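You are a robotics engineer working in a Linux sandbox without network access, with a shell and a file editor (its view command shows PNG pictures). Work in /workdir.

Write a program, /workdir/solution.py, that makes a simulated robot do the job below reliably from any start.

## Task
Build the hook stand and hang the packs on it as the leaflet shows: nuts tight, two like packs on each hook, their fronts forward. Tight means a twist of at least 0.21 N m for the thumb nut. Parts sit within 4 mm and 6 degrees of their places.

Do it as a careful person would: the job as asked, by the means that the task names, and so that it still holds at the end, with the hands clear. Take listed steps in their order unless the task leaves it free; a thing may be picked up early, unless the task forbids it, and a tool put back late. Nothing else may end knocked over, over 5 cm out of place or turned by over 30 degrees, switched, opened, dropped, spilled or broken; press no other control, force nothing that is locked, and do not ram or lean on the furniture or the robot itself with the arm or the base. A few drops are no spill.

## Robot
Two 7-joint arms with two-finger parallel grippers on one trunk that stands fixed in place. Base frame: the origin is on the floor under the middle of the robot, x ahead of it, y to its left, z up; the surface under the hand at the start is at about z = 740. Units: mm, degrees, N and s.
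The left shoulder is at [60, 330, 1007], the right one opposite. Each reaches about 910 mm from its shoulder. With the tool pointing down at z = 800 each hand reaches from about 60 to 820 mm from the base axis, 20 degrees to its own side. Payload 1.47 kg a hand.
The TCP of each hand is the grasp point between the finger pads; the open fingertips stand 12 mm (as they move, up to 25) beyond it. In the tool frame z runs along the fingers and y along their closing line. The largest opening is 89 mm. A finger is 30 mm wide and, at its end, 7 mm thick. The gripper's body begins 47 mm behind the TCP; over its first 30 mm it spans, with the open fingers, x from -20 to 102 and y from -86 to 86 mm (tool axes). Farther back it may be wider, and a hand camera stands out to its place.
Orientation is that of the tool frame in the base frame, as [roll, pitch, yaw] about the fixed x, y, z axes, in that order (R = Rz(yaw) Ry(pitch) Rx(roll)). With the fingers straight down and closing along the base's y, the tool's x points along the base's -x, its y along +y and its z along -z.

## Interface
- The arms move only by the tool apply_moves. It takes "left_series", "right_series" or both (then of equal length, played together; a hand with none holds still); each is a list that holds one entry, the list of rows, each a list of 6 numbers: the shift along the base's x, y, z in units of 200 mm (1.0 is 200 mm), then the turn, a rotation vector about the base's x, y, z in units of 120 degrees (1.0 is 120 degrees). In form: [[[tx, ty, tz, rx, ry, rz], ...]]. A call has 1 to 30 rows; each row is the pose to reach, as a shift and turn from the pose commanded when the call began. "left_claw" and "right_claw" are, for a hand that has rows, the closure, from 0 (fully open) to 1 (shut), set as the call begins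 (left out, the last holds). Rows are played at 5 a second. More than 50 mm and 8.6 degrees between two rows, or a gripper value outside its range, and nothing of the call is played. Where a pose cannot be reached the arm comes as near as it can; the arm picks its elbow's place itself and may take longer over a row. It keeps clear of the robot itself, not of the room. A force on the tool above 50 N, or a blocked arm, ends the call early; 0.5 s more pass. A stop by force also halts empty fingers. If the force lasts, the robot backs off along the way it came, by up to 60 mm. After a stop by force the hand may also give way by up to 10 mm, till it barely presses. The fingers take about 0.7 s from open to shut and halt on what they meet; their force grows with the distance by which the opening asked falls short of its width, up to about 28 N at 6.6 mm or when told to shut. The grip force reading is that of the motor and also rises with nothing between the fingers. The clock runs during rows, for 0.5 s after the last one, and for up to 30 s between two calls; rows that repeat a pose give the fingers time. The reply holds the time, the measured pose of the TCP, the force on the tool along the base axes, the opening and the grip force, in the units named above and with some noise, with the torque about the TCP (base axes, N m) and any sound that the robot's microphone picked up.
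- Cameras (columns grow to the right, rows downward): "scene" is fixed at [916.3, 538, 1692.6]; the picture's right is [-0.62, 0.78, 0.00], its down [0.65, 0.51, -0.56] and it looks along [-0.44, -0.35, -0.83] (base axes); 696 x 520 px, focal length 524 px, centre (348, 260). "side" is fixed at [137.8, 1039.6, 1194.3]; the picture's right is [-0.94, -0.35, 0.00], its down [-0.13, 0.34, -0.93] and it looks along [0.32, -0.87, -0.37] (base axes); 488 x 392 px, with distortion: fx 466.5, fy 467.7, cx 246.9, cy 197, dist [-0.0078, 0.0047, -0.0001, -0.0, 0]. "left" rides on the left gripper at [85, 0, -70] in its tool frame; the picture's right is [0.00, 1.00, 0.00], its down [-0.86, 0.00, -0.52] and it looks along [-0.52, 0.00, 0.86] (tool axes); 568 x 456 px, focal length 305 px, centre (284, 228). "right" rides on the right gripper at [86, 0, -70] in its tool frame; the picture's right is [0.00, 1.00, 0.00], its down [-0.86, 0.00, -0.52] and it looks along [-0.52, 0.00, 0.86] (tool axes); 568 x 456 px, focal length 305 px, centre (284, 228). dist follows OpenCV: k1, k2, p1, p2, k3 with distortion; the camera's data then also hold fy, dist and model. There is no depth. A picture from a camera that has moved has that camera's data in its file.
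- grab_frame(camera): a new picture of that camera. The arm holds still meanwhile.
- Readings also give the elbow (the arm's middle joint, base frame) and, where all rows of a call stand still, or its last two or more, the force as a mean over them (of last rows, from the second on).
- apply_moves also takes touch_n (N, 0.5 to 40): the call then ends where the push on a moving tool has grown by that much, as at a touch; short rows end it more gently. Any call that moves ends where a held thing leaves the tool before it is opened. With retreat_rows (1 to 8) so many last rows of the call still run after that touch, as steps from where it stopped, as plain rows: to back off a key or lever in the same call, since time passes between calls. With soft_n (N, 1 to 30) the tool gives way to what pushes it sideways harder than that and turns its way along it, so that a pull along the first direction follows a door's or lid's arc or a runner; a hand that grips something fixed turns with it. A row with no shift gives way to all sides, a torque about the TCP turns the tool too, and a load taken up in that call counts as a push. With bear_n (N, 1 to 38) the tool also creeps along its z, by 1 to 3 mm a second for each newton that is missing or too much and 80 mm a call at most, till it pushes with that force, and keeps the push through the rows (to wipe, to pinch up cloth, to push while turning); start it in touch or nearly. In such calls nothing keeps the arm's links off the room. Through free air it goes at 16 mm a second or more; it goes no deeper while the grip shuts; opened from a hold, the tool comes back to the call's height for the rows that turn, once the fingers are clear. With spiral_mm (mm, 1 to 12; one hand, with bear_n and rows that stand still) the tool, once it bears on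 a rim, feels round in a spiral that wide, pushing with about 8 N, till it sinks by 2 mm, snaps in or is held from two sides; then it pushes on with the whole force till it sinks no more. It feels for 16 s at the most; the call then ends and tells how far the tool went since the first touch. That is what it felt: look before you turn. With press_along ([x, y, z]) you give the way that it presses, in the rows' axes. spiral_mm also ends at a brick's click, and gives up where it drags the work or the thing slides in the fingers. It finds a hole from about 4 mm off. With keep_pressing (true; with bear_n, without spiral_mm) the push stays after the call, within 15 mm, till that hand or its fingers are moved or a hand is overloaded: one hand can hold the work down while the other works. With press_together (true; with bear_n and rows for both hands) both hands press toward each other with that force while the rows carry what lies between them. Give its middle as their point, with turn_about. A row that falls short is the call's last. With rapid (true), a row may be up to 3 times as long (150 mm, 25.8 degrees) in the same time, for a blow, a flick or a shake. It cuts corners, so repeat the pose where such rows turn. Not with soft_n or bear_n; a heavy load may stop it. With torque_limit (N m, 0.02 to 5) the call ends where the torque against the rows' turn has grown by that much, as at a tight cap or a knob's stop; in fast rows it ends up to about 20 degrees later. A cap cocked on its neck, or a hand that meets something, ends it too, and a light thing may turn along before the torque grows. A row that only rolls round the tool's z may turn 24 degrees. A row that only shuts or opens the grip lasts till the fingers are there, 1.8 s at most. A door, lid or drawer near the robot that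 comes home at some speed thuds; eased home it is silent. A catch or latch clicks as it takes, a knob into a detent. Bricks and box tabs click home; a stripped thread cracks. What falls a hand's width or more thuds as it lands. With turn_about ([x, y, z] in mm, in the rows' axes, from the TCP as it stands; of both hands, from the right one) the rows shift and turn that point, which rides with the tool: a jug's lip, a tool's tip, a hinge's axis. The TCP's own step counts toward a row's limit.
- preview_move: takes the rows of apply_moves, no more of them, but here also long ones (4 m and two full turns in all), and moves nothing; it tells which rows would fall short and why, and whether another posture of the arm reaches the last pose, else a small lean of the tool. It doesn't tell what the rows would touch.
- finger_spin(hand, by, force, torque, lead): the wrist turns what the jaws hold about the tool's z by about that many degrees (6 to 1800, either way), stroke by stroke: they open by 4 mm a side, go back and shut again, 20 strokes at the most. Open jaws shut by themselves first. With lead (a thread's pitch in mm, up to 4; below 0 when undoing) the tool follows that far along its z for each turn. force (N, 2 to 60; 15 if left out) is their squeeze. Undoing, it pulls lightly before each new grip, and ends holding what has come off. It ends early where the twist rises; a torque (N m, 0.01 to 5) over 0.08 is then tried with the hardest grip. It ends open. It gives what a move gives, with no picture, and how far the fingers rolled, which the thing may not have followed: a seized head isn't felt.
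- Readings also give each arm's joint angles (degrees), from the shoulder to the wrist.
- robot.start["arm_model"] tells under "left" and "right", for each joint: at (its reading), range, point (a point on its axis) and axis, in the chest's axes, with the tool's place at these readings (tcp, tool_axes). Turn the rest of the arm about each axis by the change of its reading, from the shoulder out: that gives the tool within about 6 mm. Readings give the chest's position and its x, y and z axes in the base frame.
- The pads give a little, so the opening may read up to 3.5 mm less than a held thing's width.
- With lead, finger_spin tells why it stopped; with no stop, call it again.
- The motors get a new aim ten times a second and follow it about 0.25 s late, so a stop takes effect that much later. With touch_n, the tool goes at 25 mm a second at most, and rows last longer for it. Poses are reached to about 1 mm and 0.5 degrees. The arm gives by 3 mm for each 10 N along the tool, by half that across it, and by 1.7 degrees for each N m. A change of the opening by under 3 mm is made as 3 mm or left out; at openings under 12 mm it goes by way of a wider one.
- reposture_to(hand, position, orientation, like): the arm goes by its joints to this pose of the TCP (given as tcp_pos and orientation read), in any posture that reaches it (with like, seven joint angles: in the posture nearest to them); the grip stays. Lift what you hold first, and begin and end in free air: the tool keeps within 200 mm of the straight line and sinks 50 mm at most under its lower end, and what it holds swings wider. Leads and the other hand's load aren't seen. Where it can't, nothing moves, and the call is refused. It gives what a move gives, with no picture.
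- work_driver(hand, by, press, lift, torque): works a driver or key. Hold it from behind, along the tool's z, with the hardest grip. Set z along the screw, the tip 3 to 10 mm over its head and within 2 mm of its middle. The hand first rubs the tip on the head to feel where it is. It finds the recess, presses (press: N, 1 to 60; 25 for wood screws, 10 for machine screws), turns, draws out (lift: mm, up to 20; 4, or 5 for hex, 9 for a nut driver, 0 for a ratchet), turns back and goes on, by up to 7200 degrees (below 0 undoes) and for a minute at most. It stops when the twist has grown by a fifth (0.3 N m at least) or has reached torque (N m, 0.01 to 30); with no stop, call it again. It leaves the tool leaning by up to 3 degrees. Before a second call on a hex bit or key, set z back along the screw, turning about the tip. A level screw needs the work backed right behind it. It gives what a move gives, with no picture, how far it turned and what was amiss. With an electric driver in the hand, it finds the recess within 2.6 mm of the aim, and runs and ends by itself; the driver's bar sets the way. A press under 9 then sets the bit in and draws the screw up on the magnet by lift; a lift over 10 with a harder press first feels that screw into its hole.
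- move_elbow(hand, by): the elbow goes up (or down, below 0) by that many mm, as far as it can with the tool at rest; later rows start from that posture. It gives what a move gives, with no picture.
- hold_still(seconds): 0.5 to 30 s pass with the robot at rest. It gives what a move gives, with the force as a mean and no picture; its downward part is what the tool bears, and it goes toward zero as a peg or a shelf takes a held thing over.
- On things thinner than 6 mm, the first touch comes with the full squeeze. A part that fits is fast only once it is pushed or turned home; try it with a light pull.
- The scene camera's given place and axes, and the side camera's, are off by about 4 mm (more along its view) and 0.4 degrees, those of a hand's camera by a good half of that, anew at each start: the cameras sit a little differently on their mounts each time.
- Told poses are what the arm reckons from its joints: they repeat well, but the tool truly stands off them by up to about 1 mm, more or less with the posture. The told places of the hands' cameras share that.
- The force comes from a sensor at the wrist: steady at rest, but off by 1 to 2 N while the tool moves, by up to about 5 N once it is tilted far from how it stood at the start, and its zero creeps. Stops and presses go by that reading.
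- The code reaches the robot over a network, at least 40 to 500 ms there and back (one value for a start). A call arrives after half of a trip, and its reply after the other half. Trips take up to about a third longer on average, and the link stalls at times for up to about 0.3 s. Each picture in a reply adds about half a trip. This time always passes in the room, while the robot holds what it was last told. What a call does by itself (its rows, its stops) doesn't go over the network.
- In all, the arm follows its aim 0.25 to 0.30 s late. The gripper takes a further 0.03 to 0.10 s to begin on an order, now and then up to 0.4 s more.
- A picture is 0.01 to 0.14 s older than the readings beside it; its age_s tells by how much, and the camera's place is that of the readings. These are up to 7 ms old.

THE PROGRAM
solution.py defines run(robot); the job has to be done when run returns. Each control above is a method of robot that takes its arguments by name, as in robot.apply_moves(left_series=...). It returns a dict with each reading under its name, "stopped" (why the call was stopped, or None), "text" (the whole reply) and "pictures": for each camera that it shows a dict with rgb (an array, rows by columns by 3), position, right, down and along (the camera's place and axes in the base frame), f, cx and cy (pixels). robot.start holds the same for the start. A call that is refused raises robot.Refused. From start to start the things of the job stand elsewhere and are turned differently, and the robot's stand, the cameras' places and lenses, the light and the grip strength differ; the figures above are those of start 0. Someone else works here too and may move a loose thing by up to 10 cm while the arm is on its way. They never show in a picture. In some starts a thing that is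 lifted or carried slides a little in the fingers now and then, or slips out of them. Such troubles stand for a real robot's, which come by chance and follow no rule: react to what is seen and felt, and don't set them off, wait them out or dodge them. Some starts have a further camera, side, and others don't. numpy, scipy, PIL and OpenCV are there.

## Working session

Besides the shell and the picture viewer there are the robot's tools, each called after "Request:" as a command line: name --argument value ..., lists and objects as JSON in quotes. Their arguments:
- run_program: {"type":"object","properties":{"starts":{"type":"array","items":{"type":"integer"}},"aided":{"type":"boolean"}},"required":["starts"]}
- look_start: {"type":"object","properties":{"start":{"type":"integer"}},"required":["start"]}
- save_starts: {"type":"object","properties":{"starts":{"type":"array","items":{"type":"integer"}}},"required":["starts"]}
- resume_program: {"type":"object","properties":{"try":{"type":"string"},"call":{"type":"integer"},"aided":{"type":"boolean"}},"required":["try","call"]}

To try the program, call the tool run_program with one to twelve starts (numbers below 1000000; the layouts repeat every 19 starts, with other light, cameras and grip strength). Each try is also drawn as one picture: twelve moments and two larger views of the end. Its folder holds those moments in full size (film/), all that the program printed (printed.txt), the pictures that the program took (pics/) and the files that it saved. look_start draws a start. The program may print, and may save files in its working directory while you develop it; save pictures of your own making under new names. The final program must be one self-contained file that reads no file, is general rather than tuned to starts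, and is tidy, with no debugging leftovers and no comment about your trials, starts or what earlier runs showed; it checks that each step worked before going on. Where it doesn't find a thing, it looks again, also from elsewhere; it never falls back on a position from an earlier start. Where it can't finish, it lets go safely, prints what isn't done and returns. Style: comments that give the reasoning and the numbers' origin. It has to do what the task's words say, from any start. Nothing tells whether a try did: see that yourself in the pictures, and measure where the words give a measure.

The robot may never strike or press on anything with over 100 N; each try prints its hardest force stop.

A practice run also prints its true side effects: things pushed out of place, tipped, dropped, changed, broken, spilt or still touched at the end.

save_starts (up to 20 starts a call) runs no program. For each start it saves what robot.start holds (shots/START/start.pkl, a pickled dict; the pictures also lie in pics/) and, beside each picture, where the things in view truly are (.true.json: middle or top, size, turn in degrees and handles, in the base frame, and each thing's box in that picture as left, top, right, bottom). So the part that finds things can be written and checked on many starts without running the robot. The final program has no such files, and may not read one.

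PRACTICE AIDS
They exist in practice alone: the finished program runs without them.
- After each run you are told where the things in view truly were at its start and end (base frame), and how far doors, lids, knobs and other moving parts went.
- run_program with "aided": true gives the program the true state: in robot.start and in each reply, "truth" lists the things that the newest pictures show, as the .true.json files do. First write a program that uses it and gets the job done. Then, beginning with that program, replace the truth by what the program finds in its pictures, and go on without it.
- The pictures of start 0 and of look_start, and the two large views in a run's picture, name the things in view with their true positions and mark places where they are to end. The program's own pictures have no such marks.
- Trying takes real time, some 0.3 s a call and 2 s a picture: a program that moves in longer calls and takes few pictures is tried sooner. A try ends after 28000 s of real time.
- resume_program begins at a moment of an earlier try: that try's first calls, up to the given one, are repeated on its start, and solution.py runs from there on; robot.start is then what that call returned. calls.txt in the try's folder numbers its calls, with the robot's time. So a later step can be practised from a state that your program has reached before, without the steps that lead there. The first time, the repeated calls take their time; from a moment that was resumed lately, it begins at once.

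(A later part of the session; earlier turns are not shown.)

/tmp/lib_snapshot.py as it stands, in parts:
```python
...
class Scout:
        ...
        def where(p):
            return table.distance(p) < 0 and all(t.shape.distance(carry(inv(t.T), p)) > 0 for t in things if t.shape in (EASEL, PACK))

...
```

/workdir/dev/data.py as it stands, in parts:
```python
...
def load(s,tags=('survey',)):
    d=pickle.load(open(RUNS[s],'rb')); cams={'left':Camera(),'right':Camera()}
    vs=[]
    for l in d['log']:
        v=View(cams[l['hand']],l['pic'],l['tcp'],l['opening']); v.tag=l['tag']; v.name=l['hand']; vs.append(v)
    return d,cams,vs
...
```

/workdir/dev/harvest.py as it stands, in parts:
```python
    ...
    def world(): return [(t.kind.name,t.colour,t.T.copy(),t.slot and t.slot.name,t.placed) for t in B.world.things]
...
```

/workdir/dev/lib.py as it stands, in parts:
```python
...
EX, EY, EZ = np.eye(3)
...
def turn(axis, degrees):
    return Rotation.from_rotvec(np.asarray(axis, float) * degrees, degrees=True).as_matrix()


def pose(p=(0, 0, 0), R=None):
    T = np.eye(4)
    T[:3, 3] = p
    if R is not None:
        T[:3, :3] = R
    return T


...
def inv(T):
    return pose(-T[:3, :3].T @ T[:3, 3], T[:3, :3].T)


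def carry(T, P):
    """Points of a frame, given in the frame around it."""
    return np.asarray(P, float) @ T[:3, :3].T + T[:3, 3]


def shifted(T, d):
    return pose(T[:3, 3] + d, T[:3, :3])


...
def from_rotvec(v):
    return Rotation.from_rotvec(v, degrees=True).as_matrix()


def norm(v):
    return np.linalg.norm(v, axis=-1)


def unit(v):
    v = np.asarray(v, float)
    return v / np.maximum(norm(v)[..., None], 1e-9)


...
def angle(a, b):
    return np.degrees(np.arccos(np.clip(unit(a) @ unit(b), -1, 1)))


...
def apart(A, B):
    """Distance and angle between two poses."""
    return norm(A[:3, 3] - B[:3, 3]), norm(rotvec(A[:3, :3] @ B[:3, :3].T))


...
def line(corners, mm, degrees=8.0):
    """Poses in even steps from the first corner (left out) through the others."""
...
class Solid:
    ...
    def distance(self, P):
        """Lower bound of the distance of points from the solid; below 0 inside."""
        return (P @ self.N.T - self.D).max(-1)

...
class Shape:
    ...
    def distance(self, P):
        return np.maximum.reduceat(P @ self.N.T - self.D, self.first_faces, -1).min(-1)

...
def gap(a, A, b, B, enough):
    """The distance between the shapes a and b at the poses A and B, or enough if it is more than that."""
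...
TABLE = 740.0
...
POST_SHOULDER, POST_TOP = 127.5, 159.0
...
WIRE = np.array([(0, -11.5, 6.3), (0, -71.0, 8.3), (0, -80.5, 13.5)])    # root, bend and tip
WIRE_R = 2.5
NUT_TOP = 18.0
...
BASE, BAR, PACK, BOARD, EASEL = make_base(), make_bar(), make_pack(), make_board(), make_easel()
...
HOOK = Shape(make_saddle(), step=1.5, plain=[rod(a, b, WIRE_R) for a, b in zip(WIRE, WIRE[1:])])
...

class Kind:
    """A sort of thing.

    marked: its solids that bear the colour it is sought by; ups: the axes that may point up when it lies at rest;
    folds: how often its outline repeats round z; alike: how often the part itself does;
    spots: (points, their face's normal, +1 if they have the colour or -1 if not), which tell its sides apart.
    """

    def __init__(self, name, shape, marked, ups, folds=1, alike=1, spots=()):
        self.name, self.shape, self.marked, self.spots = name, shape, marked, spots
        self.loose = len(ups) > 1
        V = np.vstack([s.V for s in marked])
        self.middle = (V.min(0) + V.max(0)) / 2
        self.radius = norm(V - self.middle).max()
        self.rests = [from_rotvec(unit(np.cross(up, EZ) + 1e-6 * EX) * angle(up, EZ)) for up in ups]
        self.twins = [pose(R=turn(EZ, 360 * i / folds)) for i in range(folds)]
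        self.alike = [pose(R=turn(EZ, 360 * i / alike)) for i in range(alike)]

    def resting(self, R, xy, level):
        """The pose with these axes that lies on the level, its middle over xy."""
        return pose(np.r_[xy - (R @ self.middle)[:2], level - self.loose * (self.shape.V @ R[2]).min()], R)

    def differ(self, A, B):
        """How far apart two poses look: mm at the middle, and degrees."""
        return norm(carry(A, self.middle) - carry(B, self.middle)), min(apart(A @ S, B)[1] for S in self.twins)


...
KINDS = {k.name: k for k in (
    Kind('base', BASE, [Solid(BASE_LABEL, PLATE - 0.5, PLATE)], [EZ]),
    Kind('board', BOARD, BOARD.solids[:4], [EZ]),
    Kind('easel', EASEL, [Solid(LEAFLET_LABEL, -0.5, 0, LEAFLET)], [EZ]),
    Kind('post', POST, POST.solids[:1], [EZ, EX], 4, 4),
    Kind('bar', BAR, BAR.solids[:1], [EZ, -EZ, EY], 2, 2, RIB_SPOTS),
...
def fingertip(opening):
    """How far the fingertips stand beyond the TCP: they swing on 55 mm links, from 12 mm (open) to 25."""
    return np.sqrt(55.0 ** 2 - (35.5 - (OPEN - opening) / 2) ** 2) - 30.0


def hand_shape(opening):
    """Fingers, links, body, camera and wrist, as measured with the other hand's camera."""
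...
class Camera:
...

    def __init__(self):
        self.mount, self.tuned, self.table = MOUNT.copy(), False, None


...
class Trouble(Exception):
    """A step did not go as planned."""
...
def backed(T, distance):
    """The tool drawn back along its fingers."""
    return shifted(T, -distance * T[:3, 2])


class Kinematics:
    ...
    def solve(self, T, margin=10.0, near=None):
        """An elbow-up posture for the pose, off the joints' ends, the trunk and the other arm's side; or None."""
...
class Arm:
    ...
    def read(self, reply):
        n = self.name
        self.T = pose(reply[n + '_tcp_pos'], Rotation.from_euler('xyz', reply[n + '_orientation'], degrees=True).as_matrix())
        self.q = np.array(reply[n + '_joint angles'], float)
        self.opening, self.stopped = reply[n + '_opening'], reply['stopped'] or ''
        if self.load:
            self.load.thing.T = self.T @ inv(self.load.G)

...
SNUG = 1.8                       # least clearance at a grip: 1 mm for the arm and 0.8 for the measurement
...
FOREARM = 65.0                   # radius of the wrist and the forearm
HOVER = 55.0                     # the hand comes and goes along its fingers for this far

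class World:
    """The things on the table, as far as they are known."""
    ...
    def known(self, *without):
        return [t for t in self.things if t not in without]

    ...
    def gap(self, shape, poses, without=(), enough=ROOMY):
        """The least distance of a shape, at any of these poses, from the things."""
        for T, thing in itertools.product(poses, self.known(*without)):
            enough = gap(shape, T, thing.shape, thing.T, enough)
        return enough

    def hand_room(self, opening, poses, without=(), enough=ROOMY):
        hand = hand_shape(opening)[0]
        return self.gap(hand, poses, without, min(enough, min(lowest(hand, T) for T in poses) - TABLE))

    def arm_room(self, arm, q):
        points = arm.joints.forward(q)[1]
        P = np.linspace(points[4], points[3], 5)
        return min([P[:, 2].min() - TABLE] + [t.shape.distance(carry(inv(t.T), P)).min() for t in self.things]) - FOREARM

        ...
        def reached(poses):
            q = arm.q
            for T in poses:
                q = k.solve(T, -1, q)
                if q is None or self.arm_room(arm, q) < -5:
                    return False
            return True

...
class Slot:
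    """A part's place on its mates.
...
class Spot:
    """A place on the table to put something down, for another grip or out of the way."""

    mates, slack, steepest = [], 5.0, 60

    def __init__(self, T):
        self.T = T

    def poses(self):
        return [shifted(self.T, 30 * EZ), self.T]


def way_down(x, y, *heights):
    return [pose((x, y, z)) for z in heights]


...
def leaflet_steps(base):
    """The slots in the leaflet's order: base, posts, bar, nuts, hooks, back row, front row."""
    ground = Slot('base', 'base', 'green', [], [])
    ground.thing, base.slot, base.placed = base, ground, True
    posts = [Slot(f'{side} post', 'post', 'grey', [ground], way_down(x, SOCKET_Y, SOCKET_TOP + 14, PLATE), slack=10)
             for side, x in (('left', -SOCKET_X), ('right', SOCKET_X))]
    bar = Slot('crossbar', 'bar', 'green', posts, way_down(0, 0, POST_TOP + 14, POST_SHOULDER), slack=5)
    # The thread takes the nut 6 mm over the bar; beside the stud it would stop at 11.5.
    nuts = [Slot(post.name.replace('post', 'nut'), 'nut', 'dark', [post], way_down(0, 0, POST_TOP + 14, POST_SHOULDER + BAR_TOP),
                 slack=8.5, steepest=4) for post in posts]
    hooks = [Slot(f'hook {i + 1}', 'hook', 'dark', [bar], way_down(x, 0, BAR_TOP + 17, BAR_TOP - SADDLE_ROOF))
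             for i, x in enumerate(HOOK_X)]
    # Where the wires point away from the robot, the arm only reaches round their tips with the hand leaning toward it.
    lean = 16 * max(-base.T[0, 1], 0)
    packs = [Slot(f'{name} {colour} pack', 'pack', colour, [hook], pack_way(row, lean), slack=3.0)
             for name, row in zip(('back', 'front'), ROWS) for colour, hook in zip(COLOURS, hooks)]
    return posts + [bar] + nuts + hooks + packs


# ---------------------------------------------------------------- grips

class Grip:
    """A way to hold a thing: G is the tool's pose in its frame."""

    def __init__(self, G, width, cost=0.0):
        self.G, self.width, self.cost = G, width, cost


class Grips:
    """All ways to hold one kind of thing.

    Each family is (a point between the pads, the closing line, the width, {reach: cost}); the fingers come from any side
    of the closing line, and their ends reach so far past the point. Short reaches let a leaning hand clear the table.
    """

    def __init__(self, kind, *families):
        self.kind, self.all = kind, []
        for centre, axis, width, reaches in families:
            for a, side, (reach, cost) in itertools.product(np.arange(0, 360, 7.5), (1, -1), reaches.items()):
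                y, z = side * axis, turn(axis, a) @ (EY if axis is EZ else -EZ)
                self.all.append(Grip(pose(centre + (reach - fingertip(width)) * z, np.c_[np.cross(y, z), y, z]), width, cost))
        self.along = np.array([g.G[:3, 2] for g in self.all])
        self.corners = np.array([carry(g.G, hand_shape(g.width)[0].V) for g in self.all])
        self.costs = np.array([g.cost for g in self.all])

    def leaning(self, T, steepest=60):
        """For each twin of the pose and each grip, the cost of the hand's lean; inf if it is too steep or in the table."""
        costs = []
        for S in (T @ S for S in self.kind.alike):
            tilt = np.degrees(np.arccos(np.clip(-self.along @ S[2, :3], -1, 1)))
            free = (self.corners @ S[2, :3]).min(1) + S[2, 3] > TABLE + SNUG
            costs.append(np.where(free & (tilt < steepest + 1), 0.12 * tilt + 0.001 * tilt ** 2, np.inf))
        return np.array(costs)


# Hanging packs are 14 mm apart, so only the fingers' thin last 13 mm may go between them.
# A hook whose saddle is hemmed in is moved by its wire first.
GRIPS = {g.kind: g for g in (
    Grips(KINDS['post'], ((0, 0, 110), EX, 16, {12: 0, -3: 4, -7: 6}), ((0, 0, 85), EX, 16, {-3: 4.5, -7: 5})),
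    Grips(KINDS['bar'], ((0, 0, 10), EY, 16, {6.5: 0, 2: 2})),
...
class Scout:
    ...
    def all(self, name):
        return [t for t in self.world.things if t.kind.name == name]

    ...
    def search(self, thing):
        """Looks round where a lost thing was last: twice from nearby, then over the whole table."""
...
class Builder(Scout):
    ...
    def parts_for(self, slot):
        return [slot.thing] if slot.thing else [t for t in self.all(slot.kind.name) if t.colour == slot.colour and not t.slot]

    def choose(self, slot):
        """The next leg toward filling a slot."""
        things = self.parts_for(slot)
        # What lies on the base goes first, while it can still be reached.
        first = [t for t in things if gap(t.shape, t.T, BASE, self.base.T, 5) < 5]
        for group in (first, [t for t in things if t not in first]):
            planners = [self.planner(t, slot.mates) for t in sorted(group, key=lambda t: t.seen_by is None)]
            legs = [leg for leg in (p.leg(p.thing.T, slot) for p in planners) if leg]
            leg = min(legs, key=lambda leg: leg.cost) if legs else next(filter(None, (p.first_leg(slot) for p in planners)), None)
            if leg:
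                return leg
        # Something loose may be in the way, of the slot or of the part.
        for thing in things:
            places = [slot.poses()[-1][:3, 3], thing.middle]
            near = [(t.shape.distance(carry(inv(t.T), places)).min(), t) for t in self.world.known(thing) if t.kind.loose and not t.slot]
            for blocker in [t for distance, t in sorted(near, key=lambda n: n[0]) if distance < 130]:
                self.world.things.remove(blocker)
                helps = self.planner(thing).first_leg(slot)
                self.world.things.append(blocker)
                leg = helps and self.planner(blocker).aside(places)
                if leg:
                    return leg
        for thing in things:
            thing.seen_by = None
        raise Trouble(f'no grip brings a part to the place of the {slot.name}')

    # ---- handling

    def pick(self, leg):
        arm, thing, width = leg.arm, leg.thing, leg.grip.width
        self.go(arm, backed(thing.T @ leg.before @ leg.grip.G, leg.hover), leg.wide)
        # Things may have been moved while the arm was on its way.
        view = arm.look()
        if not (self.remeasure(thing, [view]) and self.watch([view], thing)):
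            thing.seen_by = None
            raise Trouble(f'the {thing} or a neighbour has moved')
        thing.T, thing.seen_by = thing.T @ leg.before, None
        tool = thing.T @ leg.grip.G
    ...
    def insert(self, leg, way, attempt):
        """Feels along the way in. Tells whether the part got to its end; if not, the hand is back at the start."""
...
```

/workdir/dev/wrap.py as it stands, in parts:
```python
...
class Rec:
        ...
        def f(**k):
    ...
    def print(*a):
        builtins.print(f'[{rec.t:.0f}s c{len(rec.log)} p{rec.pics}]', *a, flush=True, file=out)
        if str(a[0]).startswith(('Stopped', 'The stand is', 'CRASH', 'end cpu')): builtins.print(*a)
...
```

```bash
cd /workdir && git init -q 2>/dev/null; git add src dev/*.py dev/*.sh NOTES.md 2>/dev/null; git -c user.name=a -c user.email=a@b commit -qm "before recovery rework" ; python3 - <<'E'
import re
p='src/f_plan.py'; s=open(p).read()
head=s[:s.index('# ---------------------------------------------------------------- grips')]
head=head.replace('''        for T, thing in itertools.product(poses, self.known(*without)):
            enough = gap(shape, T, thing.shape, thing.T, enough)
        return enough
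''','''        for T, thing in itertools.product(poses, self.known(*without)):
            if enough > -3:
                enough = gap(shape, T, thing.shape, thing.T, enough)
        return enough
''')
head=head.replace('''HOVER = 55.0 ''','''STEEPEST = 72                    # degrees; if the hand leans more than this, its body meets the table
HOVER = 55.0 ''')
head=head.replace("mates, slack, steepest = [], 5.0, 60","mates, slack, steepest = [], 5.0, STEEPEST")
head=head.replace("way_down(0, 0, POST_TOP + 14, POST_SHOULDER), slack=5)","way_down(0, 0, POST_TOP + 14, POST_SHOULDER), slack=5, steepest=90)")
head=head.replace("    bar = Slot('crossbar'","    # A bar that was lying on its side is brought with the hand level.\n    bar = Slot('crossbar'")
head=head.replace("slack=8.5, steepest=4)","slack=9.3, steepest=4)").replace("The thread takes the nut 6 mm over the bar;","The thread takes the nut 5 to 7 mm over the bar;")
tail='''# ---------------------------------------------------------------- grips

class Grip:
    """A way to hold a thing: G is the tool's pose in its frame."""

    def __init__(self, G, width, cost=0.0):
        self.G, self.width, self.cost = G, width, cost


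class Grips:
    """All ways to hold one kind of thing, and the ways (best first) to lay it on the table between two grips.

    A family of grips is (points between the pads, the closing line, the width, {(offset, reach): cost}, a further cost).
    The fingers come from any side of the closing line; their ends reach so far past the point, and stand off it sideways.
    Only sure grips put a part in its place; makeshift ones get it out of a corner or turn it over.
    """

    def __init__(self, kind, stations, sure, makeshift):
        self.kind, self.stations, self.all, self.sure = kind, stations, [], 0
        for families, step in ((sure, 7.5), (makeshift, 15.0)):
            self.sure = len(self.all)
            for (points, axis, width, holds, extra), a, side in itertools.product(families, np.arange(0, 360, step), (1, -1)):
                y, z = side * axis, turn(axis, a) @ (EY if axis is EZ else -EZ)
                R = np.c_[np.cross(y, z), y, z]
                self.all += [Grip(pose(point + R @ (offset, 0, reach - fingertip(width)), R), width, cost + extra)
                             for point, ((offset, reach), cost) in itertools.product(points, holds.items())]
        self.along = np.array([g.G[:3, 2] for g in self.all])
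        self.corners = np.array([carry(g.G, hand_shape(g.width + 7)[0].V) for g in self.all], np.float32)
        self.costs = np.array([g.cost for g in self.all])
        self.answers = {}

    def leaning(self, T, steepest):
        """For each twin of the pose and each grip, the cost of the hand's lean; inf if it is too steep or in the table."""
        costs = []
        for S in (T @ S for S in self.kind.alike):
            tilt = np.degrees(np.arccos(np.clip(-self.along @ S[2, :3], -1, 1)))
            free = tilt < steepest + 1
            free[free] = (self.corners[free] @ S[2, :3]).min(1) + S[2, 3] > TABLE + SNUG
            costs.append(np.where(free, 0.12 * tilt + 0.001 * tilt ** 2, np.inf))
        return np.array(costs)

    def fits(self, grip):
        """Whether the fingers get there without meeting the rest of the thing."""
        if grip not in self.answers:
            self.answers[grip] = all(gap(hand_shape(grip.width + spare)[0], backed(grip.G, back), self.kind.shape, np.eye(4), 2) > 1.3
                                     for spare, back in ((4, 0), (16, 0), (10, 15), (10, 35)))
        return self.answers[grip]


def grid(xs, ys, zs):
    return np.array(list(itertools.product(xs, ys, zs)), float)


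def central(costs):
    return {(0, reach): cost for reach, cost in costs.items()}


# The pads' ends and corners reach where a leaning hand cannot go deeper. They always cover 4 mm round the point.
BY_THE_TIPS = {(0, 9): 0, (0, 4): 1.5, (10, 9): 1, (-10, 9): 1, (10, 4): 2.5, (-10, 4): 2.5}
# A bar on its ribs falls on its side once it is tipped by over 30 degrees.
TIPPING_OVER = turn(EX, 135)
# Hanging packs are 14 mm apart, so only the fingers' thin last 13 mm may go between them.
GRIPS = {g.kind: g for g in (
    Grips(KINDS['post'], [lying(EX)],
          [([(0, 0, 110)], EX, 16, central({12: 0}), 0), (grid([0], (-4, 4), (118, 88)), EX, 16, BY_THE_TIPS, 3)],
          [(grid([0], (-4, 4), (8, 35, 62)), EX, 16, BY_THE_TIPS, 6)]),
    Grips(KINDS['bar'], [lying(EZ), lying(EY), TIPPING_OVER, lying(-EZ)],
          [([(0, 0, 10)], EY, 16, central({6.5: 0, 2: 2}), 0), (grid([18.5], (-3, 3), [12.1]), EZ, 24.2, BY_THE_TIPS, 3)],
          [(grid((0, 66), [0], (4, 16)), EY, 16, BY_THE_TIPS, 6), (grid([84.5], (-4, 4), [12.1]), EZ, 24.2, BY_THE_TIPS, 8)]),
    Grips(KINDS['nut'], [lying(EZ), lying(EX), lying(-EZ)],
          [([(0, 0, 11.5)], EY, 27, central({7: 0, 3: 2.5}), 0)],
          [(grid([0], [0], (8.5, 14.5)), EY, 27, BY_THE_TIPS, 3), ([(0, 0, 9)], EZ, NUT_TOP, BY_THE_TIPS, 8)]),
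    Grips(KINDS['hook'], [lying(up) for up in (EZ, EX, -EX, -EY, -EZ)],
          [([(0, 0, 21)], EY, 22.8, central({8.5: 0, 2: 2, -4: 4}), 0), (grid([0], (0, 5.5), [25]), EX, 19.8, central({12: 0, 5: 1, 0: 3}), 3)],
          [(grid((-6, 6), [0], (5, 16, 27.5)), EY, 22.8, BY_THE_TIPS, 5), (grid([0], (-7, 7), [27]), EX, 19.8, BY_THE_TIPS, 5),
           (grid([0], (-10, 10), (5, 15)), EX, 19.8, BY_THE_TIPS, 8)]
          + [([(0, -30, 6.9), (0, -56, 7.8)], axis, 2 * WIRE_R, BY_THE_TIPS, 10) for axis in (EX, EZ)]),
    Grips(KINDS['pack'], [lying(up) for up in (EZ, EY, -EY, EX, -EX)],
          [([(0, -5, 64.5)], EX, 51.8, central({10: 0, 5: 0.5, 3: 3}), 0), ([(0, -9, 64.5)], EX, 51.8, central({5: 1}), 0),
           ([(0, 0, 50)], EX, 51.8, central({5: 3, -4: 5}), 0), ([(0, 0, 45)], EY, 21.8, central({10: 3, 0: 5}), 0)],
          [(grid([0], (-6, 6), (8, 36, 64)), EX, 51.8, BY_THE_TIPS, 6), (grid((-20, 20), [0], (8, 36, 64)), EY, 21.8, BY_THE_TIPS, 6)]))}


class Leg:
    """One arm takes a thing with one grip and brings it to a goal."""

    def __init__(self, arm, thing, grip, goal, take, give):
        self.arm, self.thing, self.grip, self.goal = arm, thing, grip, goal
        take_cost, self.before, self.wide, self.hover, self.away = take
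        give_cost, self.after, self.release = give
        self.cost = grip.cost + take_cost + give_cost


def cheapest(legs):
    return min(filter(None, legs), key=lambda leg: leg.cost, default=None)


class Planner:
    """Ways to move one thing. Costs are roughly seconds, with more for leaning, tight or awkward grips."""

    def __init__(self, world, thing, arm_costs, failures):
        self.world, self.thing, self.kind, self.arm_costs, self.failures = world, thing, thing.kind, arm_costs, failures
        self.grips, self.answers = GRIPS[thing.kind], {}

    def once(self, key, work):
        if key not in self.answers:
            self.answers[key] = work()
        return self.answers[key]

    def leaning(self, place):
        """Grips.leaning at a pose or a goal. Slots, and a hook that is caught in the rail, need a sure grip."""
        T, steepest, sure = (place, STEEPEST, False) if isinstance(place, np.ndarray) else (place.poses()[-1], place.steepest, place.mates)
        if place is self.thing.T and self.world.caught(self.thing):
            steepest, sure = 15, True
        costs = self.once((T[2].round(3).tobytes(), steepest), lambda: self.grips.leaning(T, steepest))
        return np.where(np.arange(costs.shape[1]) < self.grips.sure, costs, np.inf) if sure else costs

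    def room(self, opening, poses):
        return self.world.hand_room(opening, poses, [self.thing], 6.0)

    def postures(self, arm, grip, poses, leaning, spares):
        """(cost, twin) for each of the part's like turns in which the hand has room, and the arm reaches all these poses."""
        found = []
        for i in np.flatnonzero(np.isfinite(leaning)):
            cost, tools = leaning[i], [T @ self.kind.alike[i] @ grip.G for T in poses]
            if len(found) < 4 and all(self.once((tools[-1].tobytes(), spare), lambda: self.room(grip.width + spare, tools[-1:])) >= SNUG
                                      for spare in spares):
                for tool in tools:
                    q = arm.joints.solve(tool)
                    if q is None or self.world.arm_room(arm, q) < 0:
                        break
                    cost += (0.12 * max(abs(q[6]) - 135, 0) + 0.004 * abs(q[6]) + 0.15 * max(60 - q[3], 0)) / len(poses)
                    cost += 5 * sum(a is arm and np.all(np.less(apart(F, tool), (60, 20))) for a, F in self.failures)
                else:
                    found.append((cost, self.kind.alike[i]))
        return sorted(found, key=lambda f: f[0])

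    def take(self, arm, grip, T, leaning):
        """(cost, twin, opening, hover distance, the hand's first steps with the thing) for taking it at T, or None."""
        slot = self.thing.slot if T is self.thing.T else None
        for cost, S in self.postures(arm, grip, [T], leaning, (7, 0))[:4]:
            tool = T @ S @ grip.G
            # A part leaves its slot the way it came. A thing under the hooks is drawn out low.
            exits = ([(HOVER, [P[:3, 3] - T[:3, 3] for P in slot.poses()[-2::-1]])] if slot else [(HOVER, [42 * EZ])]
                     + [(130, [8 * EZ, 8 * EZ - far * unit(tool[:3, 2] * (1, 1, 0))]) for far in (60, 130) if tool[2, 2] > -0.95])
            for (hover, away), (spare, tight) in itertools.product(exits, ((16, 0), (10, 1.5), (7, 3))):
                out = line([tool] + [shifted(tool, d) for d in away], 15)
                if not (slot or self.once((T.tobytes(), np.round(away).tobytes()), lambda: self.comes_out(T, away))):
                    continue
                room = min(self.room(grip.width + spare, line([backed(tool, hover + 15), tool], 15)), self.room(grip.width, out))
                if room >= SNUG and all(arm.joints.solve(P, 6) is not None for P in (backed(tool, hover), out[-1])) and self.grips.fits(grip):
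                    return cost + tight + 0.8 * (6 - room) + 0.02 * norm(away[-1][:2]), S, grip.width + spare, hover, away
        return None

    def comes_out(self, T, away):
        """Whether the thing is free after these steps, with nothing over it, and meets nothing on the level part of them."""
        steps = [shifted(T, d) for d in away]
        above = [shifted(steps[-1], z * EZ) for z in range(0, 101, 20)]
        return (self.world.gap(self.kind.shape, above, [self.thing], 6) > 2
                and self.world.gap(self.kind.shape, line(steps, 10), [self.thing], 6) > -1)

    def give(self, arm, grip, goal, leaning):
        """(cost, twin, opening) for bringing the thing to the goal and letting go, or None."""
        poses = goal.poses()
        built = [t for t in self.world.things if t.slot and goal.mates] + [self.thing]
        if self.once(goal, lambda: self.world.gap(self.kind.shape, poses, built, 25)) < (2 if goal.mates else 25):
            return None
        for cost, S in self.postures(arm, grip, [poses[0], poses[-1]], leaning, (0,))[:4]:
            tools = [P @ S @ grip.G for P in poses]
            room = self.room(grip.width, line(tools[::-1], 15) + tools[-1:])
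            if room < SNUG or arm.joints.solve(backed(tools[-1], HOVER), 6) is None or not self.grips.fits(grip):
                continue
            for spare, tight in ((12, 0), (6.5, 0.5)):
                out = self.room(grip.width + spare, line([backed(tools[-1], HOVER + 15), tools[-1]], 15))
                if min(room, out) >= (SNUG if tight else min(room, 5)):
                    return cost + tight + 0.8 * (6 - min(room, out)), S, grip.width + spare
        return None

    def ask(self, arm, i, place, leaning):
        """take at a pose or give at a goal, worked out once only."""
        question, key = (self.take, place.tobytes()) if isinstance(place, np.ndarray) else (self.give, place)
        return self.once((arm, i, key), lambda: question(arm, self.grips.all[i], place, leaning[:, i]))

    def possible(self, place):
        """Whether any grip takes the thing at this pose, or gives it at this goal."""
        leaning = self.leaning(place)
        costs = leaning.min(0) + self.grips.costs
        return any(self.ask(arm, i, place, leaning) for i in np.argsort(costs)[:np.isfinite(costs).sum()] for arm in self.arm_costs)

    def leg(self, T, goal):
        """The cheapest leg from the pose T to the goal, or None."""
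        here, there, end = self.leaning(T), self.leaning(goal), goal.poses()[-1]
        least = self.grips.costs + here.min(0) + there.min(0)
        arms = [arm for arm in self.arm_costs if self.nearby(arm, T) and self.nearby(arm, end)]
        options = [(least[i] + self.arm_costs[arm], i, arm) for i in np.flatnonzero(np.isfinite(least)) for arm in arms]
        # What will be asked again comes first: the present pose, or else the slot. Any one spot is not worth a long search.
        questions = [(T, here), (goal, there)][::-1 if T is not self.thing.T and goal.mates else 1]
        best, patience = None, np.inf if T is self.thing.T and goal.mates else 40
        for cost, i, arm in sorted(options, key=lambda o: o[0]):
            if patience <= 0 or (best and cost > best.cost - 1):
                break
            if self.ask(arm, i, *questions[0]):
                patience -= 1
                if self.ask(arm, i, *questions[1]):
                    leg = Leg(arm, self.thing, self.grips.all[i], goal, self.ask(arm, i, T, here), self.ask(arm, i, goal, there))
                    leg.cost += self.arm_costs[arm]
                    best = cheapest([best, leg])
        return best

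    @staticmethod
    def nearby(arm, T):
        return norm((T[:3, 3] - arm.joints.shoulder)[:2]) < 960 and arm.side * T[1, 3] > -330

    def spots(self, xy, R):
        """The thing lying at xy in this way, at all headings that differ."""
        for yaw in range(0, 360 // len(self.kind.alike) if abs(R[2, 2]) > 0.99 else 360, 30):
            T = self.kind.resting(turn(EZ, yaw) @ R, xy, TABLE)
            if self.world.table.distance(carry(T, self.kind.shape.V)).max() < -25:
                yield Spot(T)

    def legs_to(self, T, xy, R):
        return filter(None, (self.leg(T, spot) for spot in self.spots(xy, R)))

    def detour(self, slot):
        """A leg to a spot from which the slot can be reached; or else to one from which a better way of lying can."""
        thing, stations = self.thing, self.grips.stations
        for rank, R in enumerate(stations):
            found = []
            near = [thing.middle, (480, 0, TABLE) if rank else slot.poses()[0][:3, 3]]
            for n, xy in enumerate(itertools.islice(self.world.spots(thing, near), 4 if rank else 12)):
                for first in sorted(self.legs_to(thing.T, xy, R), key=lambda leg: leg.cost)[:3 if rank else 12]:
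                    onward = (leg for better in stations[:rank] for leg in self.legs_to(first.goal.T, xy, better))
                    second = first if R is TIPPING_OVER else self.leg(first.goal.T, slot) or next(onward, None)
                    found += [(first.cost + second.cost + n, first)] if second else []
                if found and (n or rank):
                    break
            if found:
                return min(found, key=lambda f: f[0])[1]
        return None

    def first_leg(self, slot):
        """The next leg toward the slot, or None."""
        return (self.leg(self.thing.T, slot) or self.detour(slot)) if self.possible(slot) and self.possible(self.thing.T) else None

    def aside(self, shun):
        """A leg to a free spot away from these points, where the thing lies as well as it can."""
        places = list(itertools.islice(self.world.spots(self.thing, [self.thing.middle], shun), 6))
        legs = (cheapest(self.legs_to(self.thing.T, xy, R)) for R in self.grips.stations for xy in places)
        return next(filter(None, legs), None)

    def lay_down(self, arm):
        """A leg to a free spot for the thing as the arm now holds it."""
        grip = Grip(arm.load.G, arm.load.width)
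        self.grips.answers[grip] = True
        for xy in self.world.spots(self.thing, [self.thing.middle]):
            legs = []
            for rank, R in enumerate(self.grips.stations):
                for spot in self.spots(xy, R):
                    tilts = np.array([angle((spot.T @ S @ grip.G)[:3, 2], -EZ) for S in self.kind.alike])
                    give = self.give(arm, grip, spot, np.where(tilts < STEEPEST, 0.12 * tilts + 6 * rank, np.inf))
                    legs += [Leg(arm, self.thing, grip, spot, (0,) * 5, give)] if give else []
            if legs:
                return cheapest(legs)
        return None
'''
head=head.replace('''    def arm_room(self, arm, q):''','''    def caught(self, thing):
        """For a hook whose wire passes through the board's rail: the point where it does, in the hook's frame."""
        wire = np.linspace(WIRE[0], WIRE[1], 30)
        for board in (t for t in self.things if t.shape is BOARD and thing.shape is HOOK):
            inside = BOARD.solids[1].distance(carry(inv(board.T) @ thing.T, wire)) < -1
            if inside.sum() > 3:
                return tuple(wire[inside].mean(0))
        return None

    def arm_room(self, arm, q):''')
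open(p,'w').write(head+tail)
p='src/b_parts.py'; s=open(p).read()
s=s.replace('''class Kind:
''','''def lying(up):
    """The axes of a thing that lies with this one of its own pointing up."""
    return from_rotvec(unit(np.cross(up, EZ) + 1e-6 * EX) * angle(up, EZ))


class Kind:
''').replace("self.rests = [from_rotvec(unit(np.cross(up, EZ) + 1e-6 * EX) * angle(up, EZ)) for up in ups]","self.rests = [lying(up) for up in ups]")
open(p,'w').write(s)
p='src/h_build.py'; s=open(p).read()
a=s.index("    def choose(self, slot):"); b=s.index("    # ---- handling")
s=s[:a]+'''    def choose(self, slot):
        """The next leg toward filling a slot."""
        things = self.parts_for(slot)
        # What lies on the base goes first, while it can still be reached.
        first = [t for t in things if gap(t.shape, t.T, BASE, self.base.T, 5) < 5]
        for group in (first, [t for t in things if t not in first]):
            planners = [self.planner(t, slot.mates) for t in sorted(group, key=lambda t: t.seen_by is None)]
            leg = cheapest(p.leg(p.thing.T, slot) for p in planners) or next(filter(None, (p.first_leg(slot) for p in planners)), None)
            if leg:
                return leg
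        for thing in things:
            leg = self.make_room(thing, slot)
            if leg:
                return leg
            thing.seen_by = None
        raise Trouble(f'no grip brings a part to the place of the {slot.name}')

    def make_room(self, thing, slot):
        """A leg that takes away a loose thing which is in the way, of the slot or of the part."""
        def free(*without):
            planner = self.planner(thing)
            planner.world = World(self.world.known(*without), self.world.table)
            return planner.possible(place)

        place = thing.T if self.planner(thing).possible(slot) else slot
        points = [slot.poses()[-1][:3, 3], thing.middle]
        near = {t: t.shape.distance(carry(inv(t.T), points[place is not slot])) for t in self.world.known(thing) if t.kind.loose and not t.slot}
        near = sorted((t for t in near if near[t] < 150), key=near.get)
        if near and free(*near):
            # One that is enough by itself comes first.
            for blocker in itertools.chain(filter(free, near), near):
                leg = self.planner(blocker).aside(points)
                if leg:
                    return leg
        return None

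'''+s[b:]
open(p,'w').write(s)
p='src/f_plan.py'; s=open(p).read()
s=s.replace('''    def __init__(self):
        self.things, self.table = [], None
''','''    def __init__(self, things=(), table=None):
        self.things, self.table = list(things), table
''')
open(p,'w').write(s)
E
bash dev/build.sh dev/wrap.py; time python3 -c "
import sys; sys.path.insert(0,'dev')
import lib
print({k.name:(len(g.all),g.sure) for k,g in lib.GRIPS.items()})"; (python3 dev/t_plan.py 0 2 3 6 8 13 16 > /tmp/p1.txt 2>&1 &  python3 dev/t_plan.py 1 4 9 12 14 17 18 > /tmp/p2.txt 2>&1; wait); cat /tmp/p1.txt /tmp/p2.txt
```

```text
{'post': (4128, 2400), 'bar': (3072, 1344), 'nut': (1056, 192), 'hook': (5472, 864), 'pack': (4224, 768)}
0 Lo5 Lo3 Lb5 Ln4 Ln6 Lh5 Lh5 Lh8[8/8] Lh>spot37[60/30](2s) Rh>spot32[23/68] Rh5 Rp8 Rp9 Rp9 Rp8 Rp4 Rp7 Rp8 Rp8
2 Lo5 Lo10[23/23](4s) Lb5 Ln6 Ln>spot7(3s) Rn11 Rh7 Rh9 Lh13 Lh12[15/15] Rp11 Rp9 Rp9 Rp9 Rp4 Rp9 Rp7 Rp7
3 Lo5 Lo3 Lb5 Ln6 Ln12 Lh5 Lh5 Lh6 Lh6 Rp14 Rp9(2s) Rp10(2s) Rp10(2s) Rp4 Rp7 Rp11[7/8] Rp7
6 Lo5 Lo6[8/8] Lb5 Ln4 Rn12 Rh7[2/0] Rh6 Lh14[8/8] Lh7[8/8] Lp8 Rp12(2s) Rp9(3s) Rp10 Rp6 Rp7 Rp16[7/8] Rp7
8 Lo5 Lo3 Lb5 Ln4 Ln5 Lh5 Lh6[9/0] Lh>spot12(4s) Lh3 Lh>spot11(2s) Lh2 Rp14 Rp9(2s) Rp9 Rp9 Rp8[15/15] Rp7 Rp7 Rp9
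13 Lo5 Lo14[30/30](13s) Lb9[8/8] Ln4 Lh>spot3(5s) Lh>spot3(10s) Lh>spot8[15/15](11s) Lh>spot0(8s) Lh>spot0(6s) LOOP:right nut
16 Lo5 Lo9[15/15] Lb5 Ln4 Ln>spot5 Rn11 Lh10 Lh5 Lh6 Lh>spot7(2s) Lh6[8/8] Rp14[7/8] Rp9 Rp9 Rp10 Rp5 Rp7 Rp7 Rp8
1 Lo5 Lo9[15/15](2s) Lb5 Ln6 Ln>spot5 Rn11 Lh11(2s) Lh6(2s) Lh10(2s) Lh>spot12[15/15](4s) Lh7[15/15] Rp14[8/8](2s) Rp9 Rp9 Rp10(2s) Rp4 Rp7 Rp7 Rp9
4 Lo5 Lo14[30/30](10s) Lb10[7/8] Ln4 Ln>spot9[8/8](3s) Rn11 Lh11(2s) Lh10[7/8](7s) Lh>spot5(11s) Lh8[15/15](3s) Lh>spot33[53/53](7s) Rh12(3s) Rp9[8/8](2s) Rp9(2s) Rp9(3s) Rp8(4s) Rp4 Rp9(2s) Rp7 Rp12[8/8]
9 Lo7 Lo3 Lb5 Rn12 Lh>spot12(7s) Lh>spot3(6s) Lh>spot7[15/15](5s) FAIL:right nut(4s)
12 Lo22[45/45](31s) Lo3 Lb12[15/15] Ln>spot5 Rn11 Ln10 Rh13[2/0](5s) Rh8[7/8](2s) Rh11[15/15](2s) Lh15 Rp12 Rp>spot3(4s) Rp5(2s) Rp8 Rp11(2s) Rp5[7/8] Rp13[8/8] Rp11[7/8] Rp>spot5[1/0](3s) Rp9[8/8]
14 Lo5 Lo3 Lb5 Ln4 Ln5 Lh6 Lh6 Lh9 Rh>spot32[60/30] Rh6[8/8] Rp8 Rp9(2s) Rp9 Rp8 Rp4 Rp>spot7[15/15](4s) Rp4 Rp8 Rp7
17 Lo5 Lo4 Lb5 Ln4 Ln>spot5 Rn12 Rh8 Lh13 Lh7[8/8] Lh>spot6(3s) Lh2 Lp10 Lp7 Lp7 Rp15 Rp5 Rp10 Rp9 Rp10[8/8]
18 Lo11[23/22](6s) Lo3 Lb5 Ln>spot5 Rn11 Rn>spot10 Rn3 Rh7 Rh6 Rh10[7/8] Lh12 Rp11 Rp7 Rp7 Rp9(2s) Rp4 Rp7 Rp8 Rp>spot3(4s) Rp4bash: git: command not found

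real	0m1.386s
user	0m1.290s
sys	0m0.093s
```

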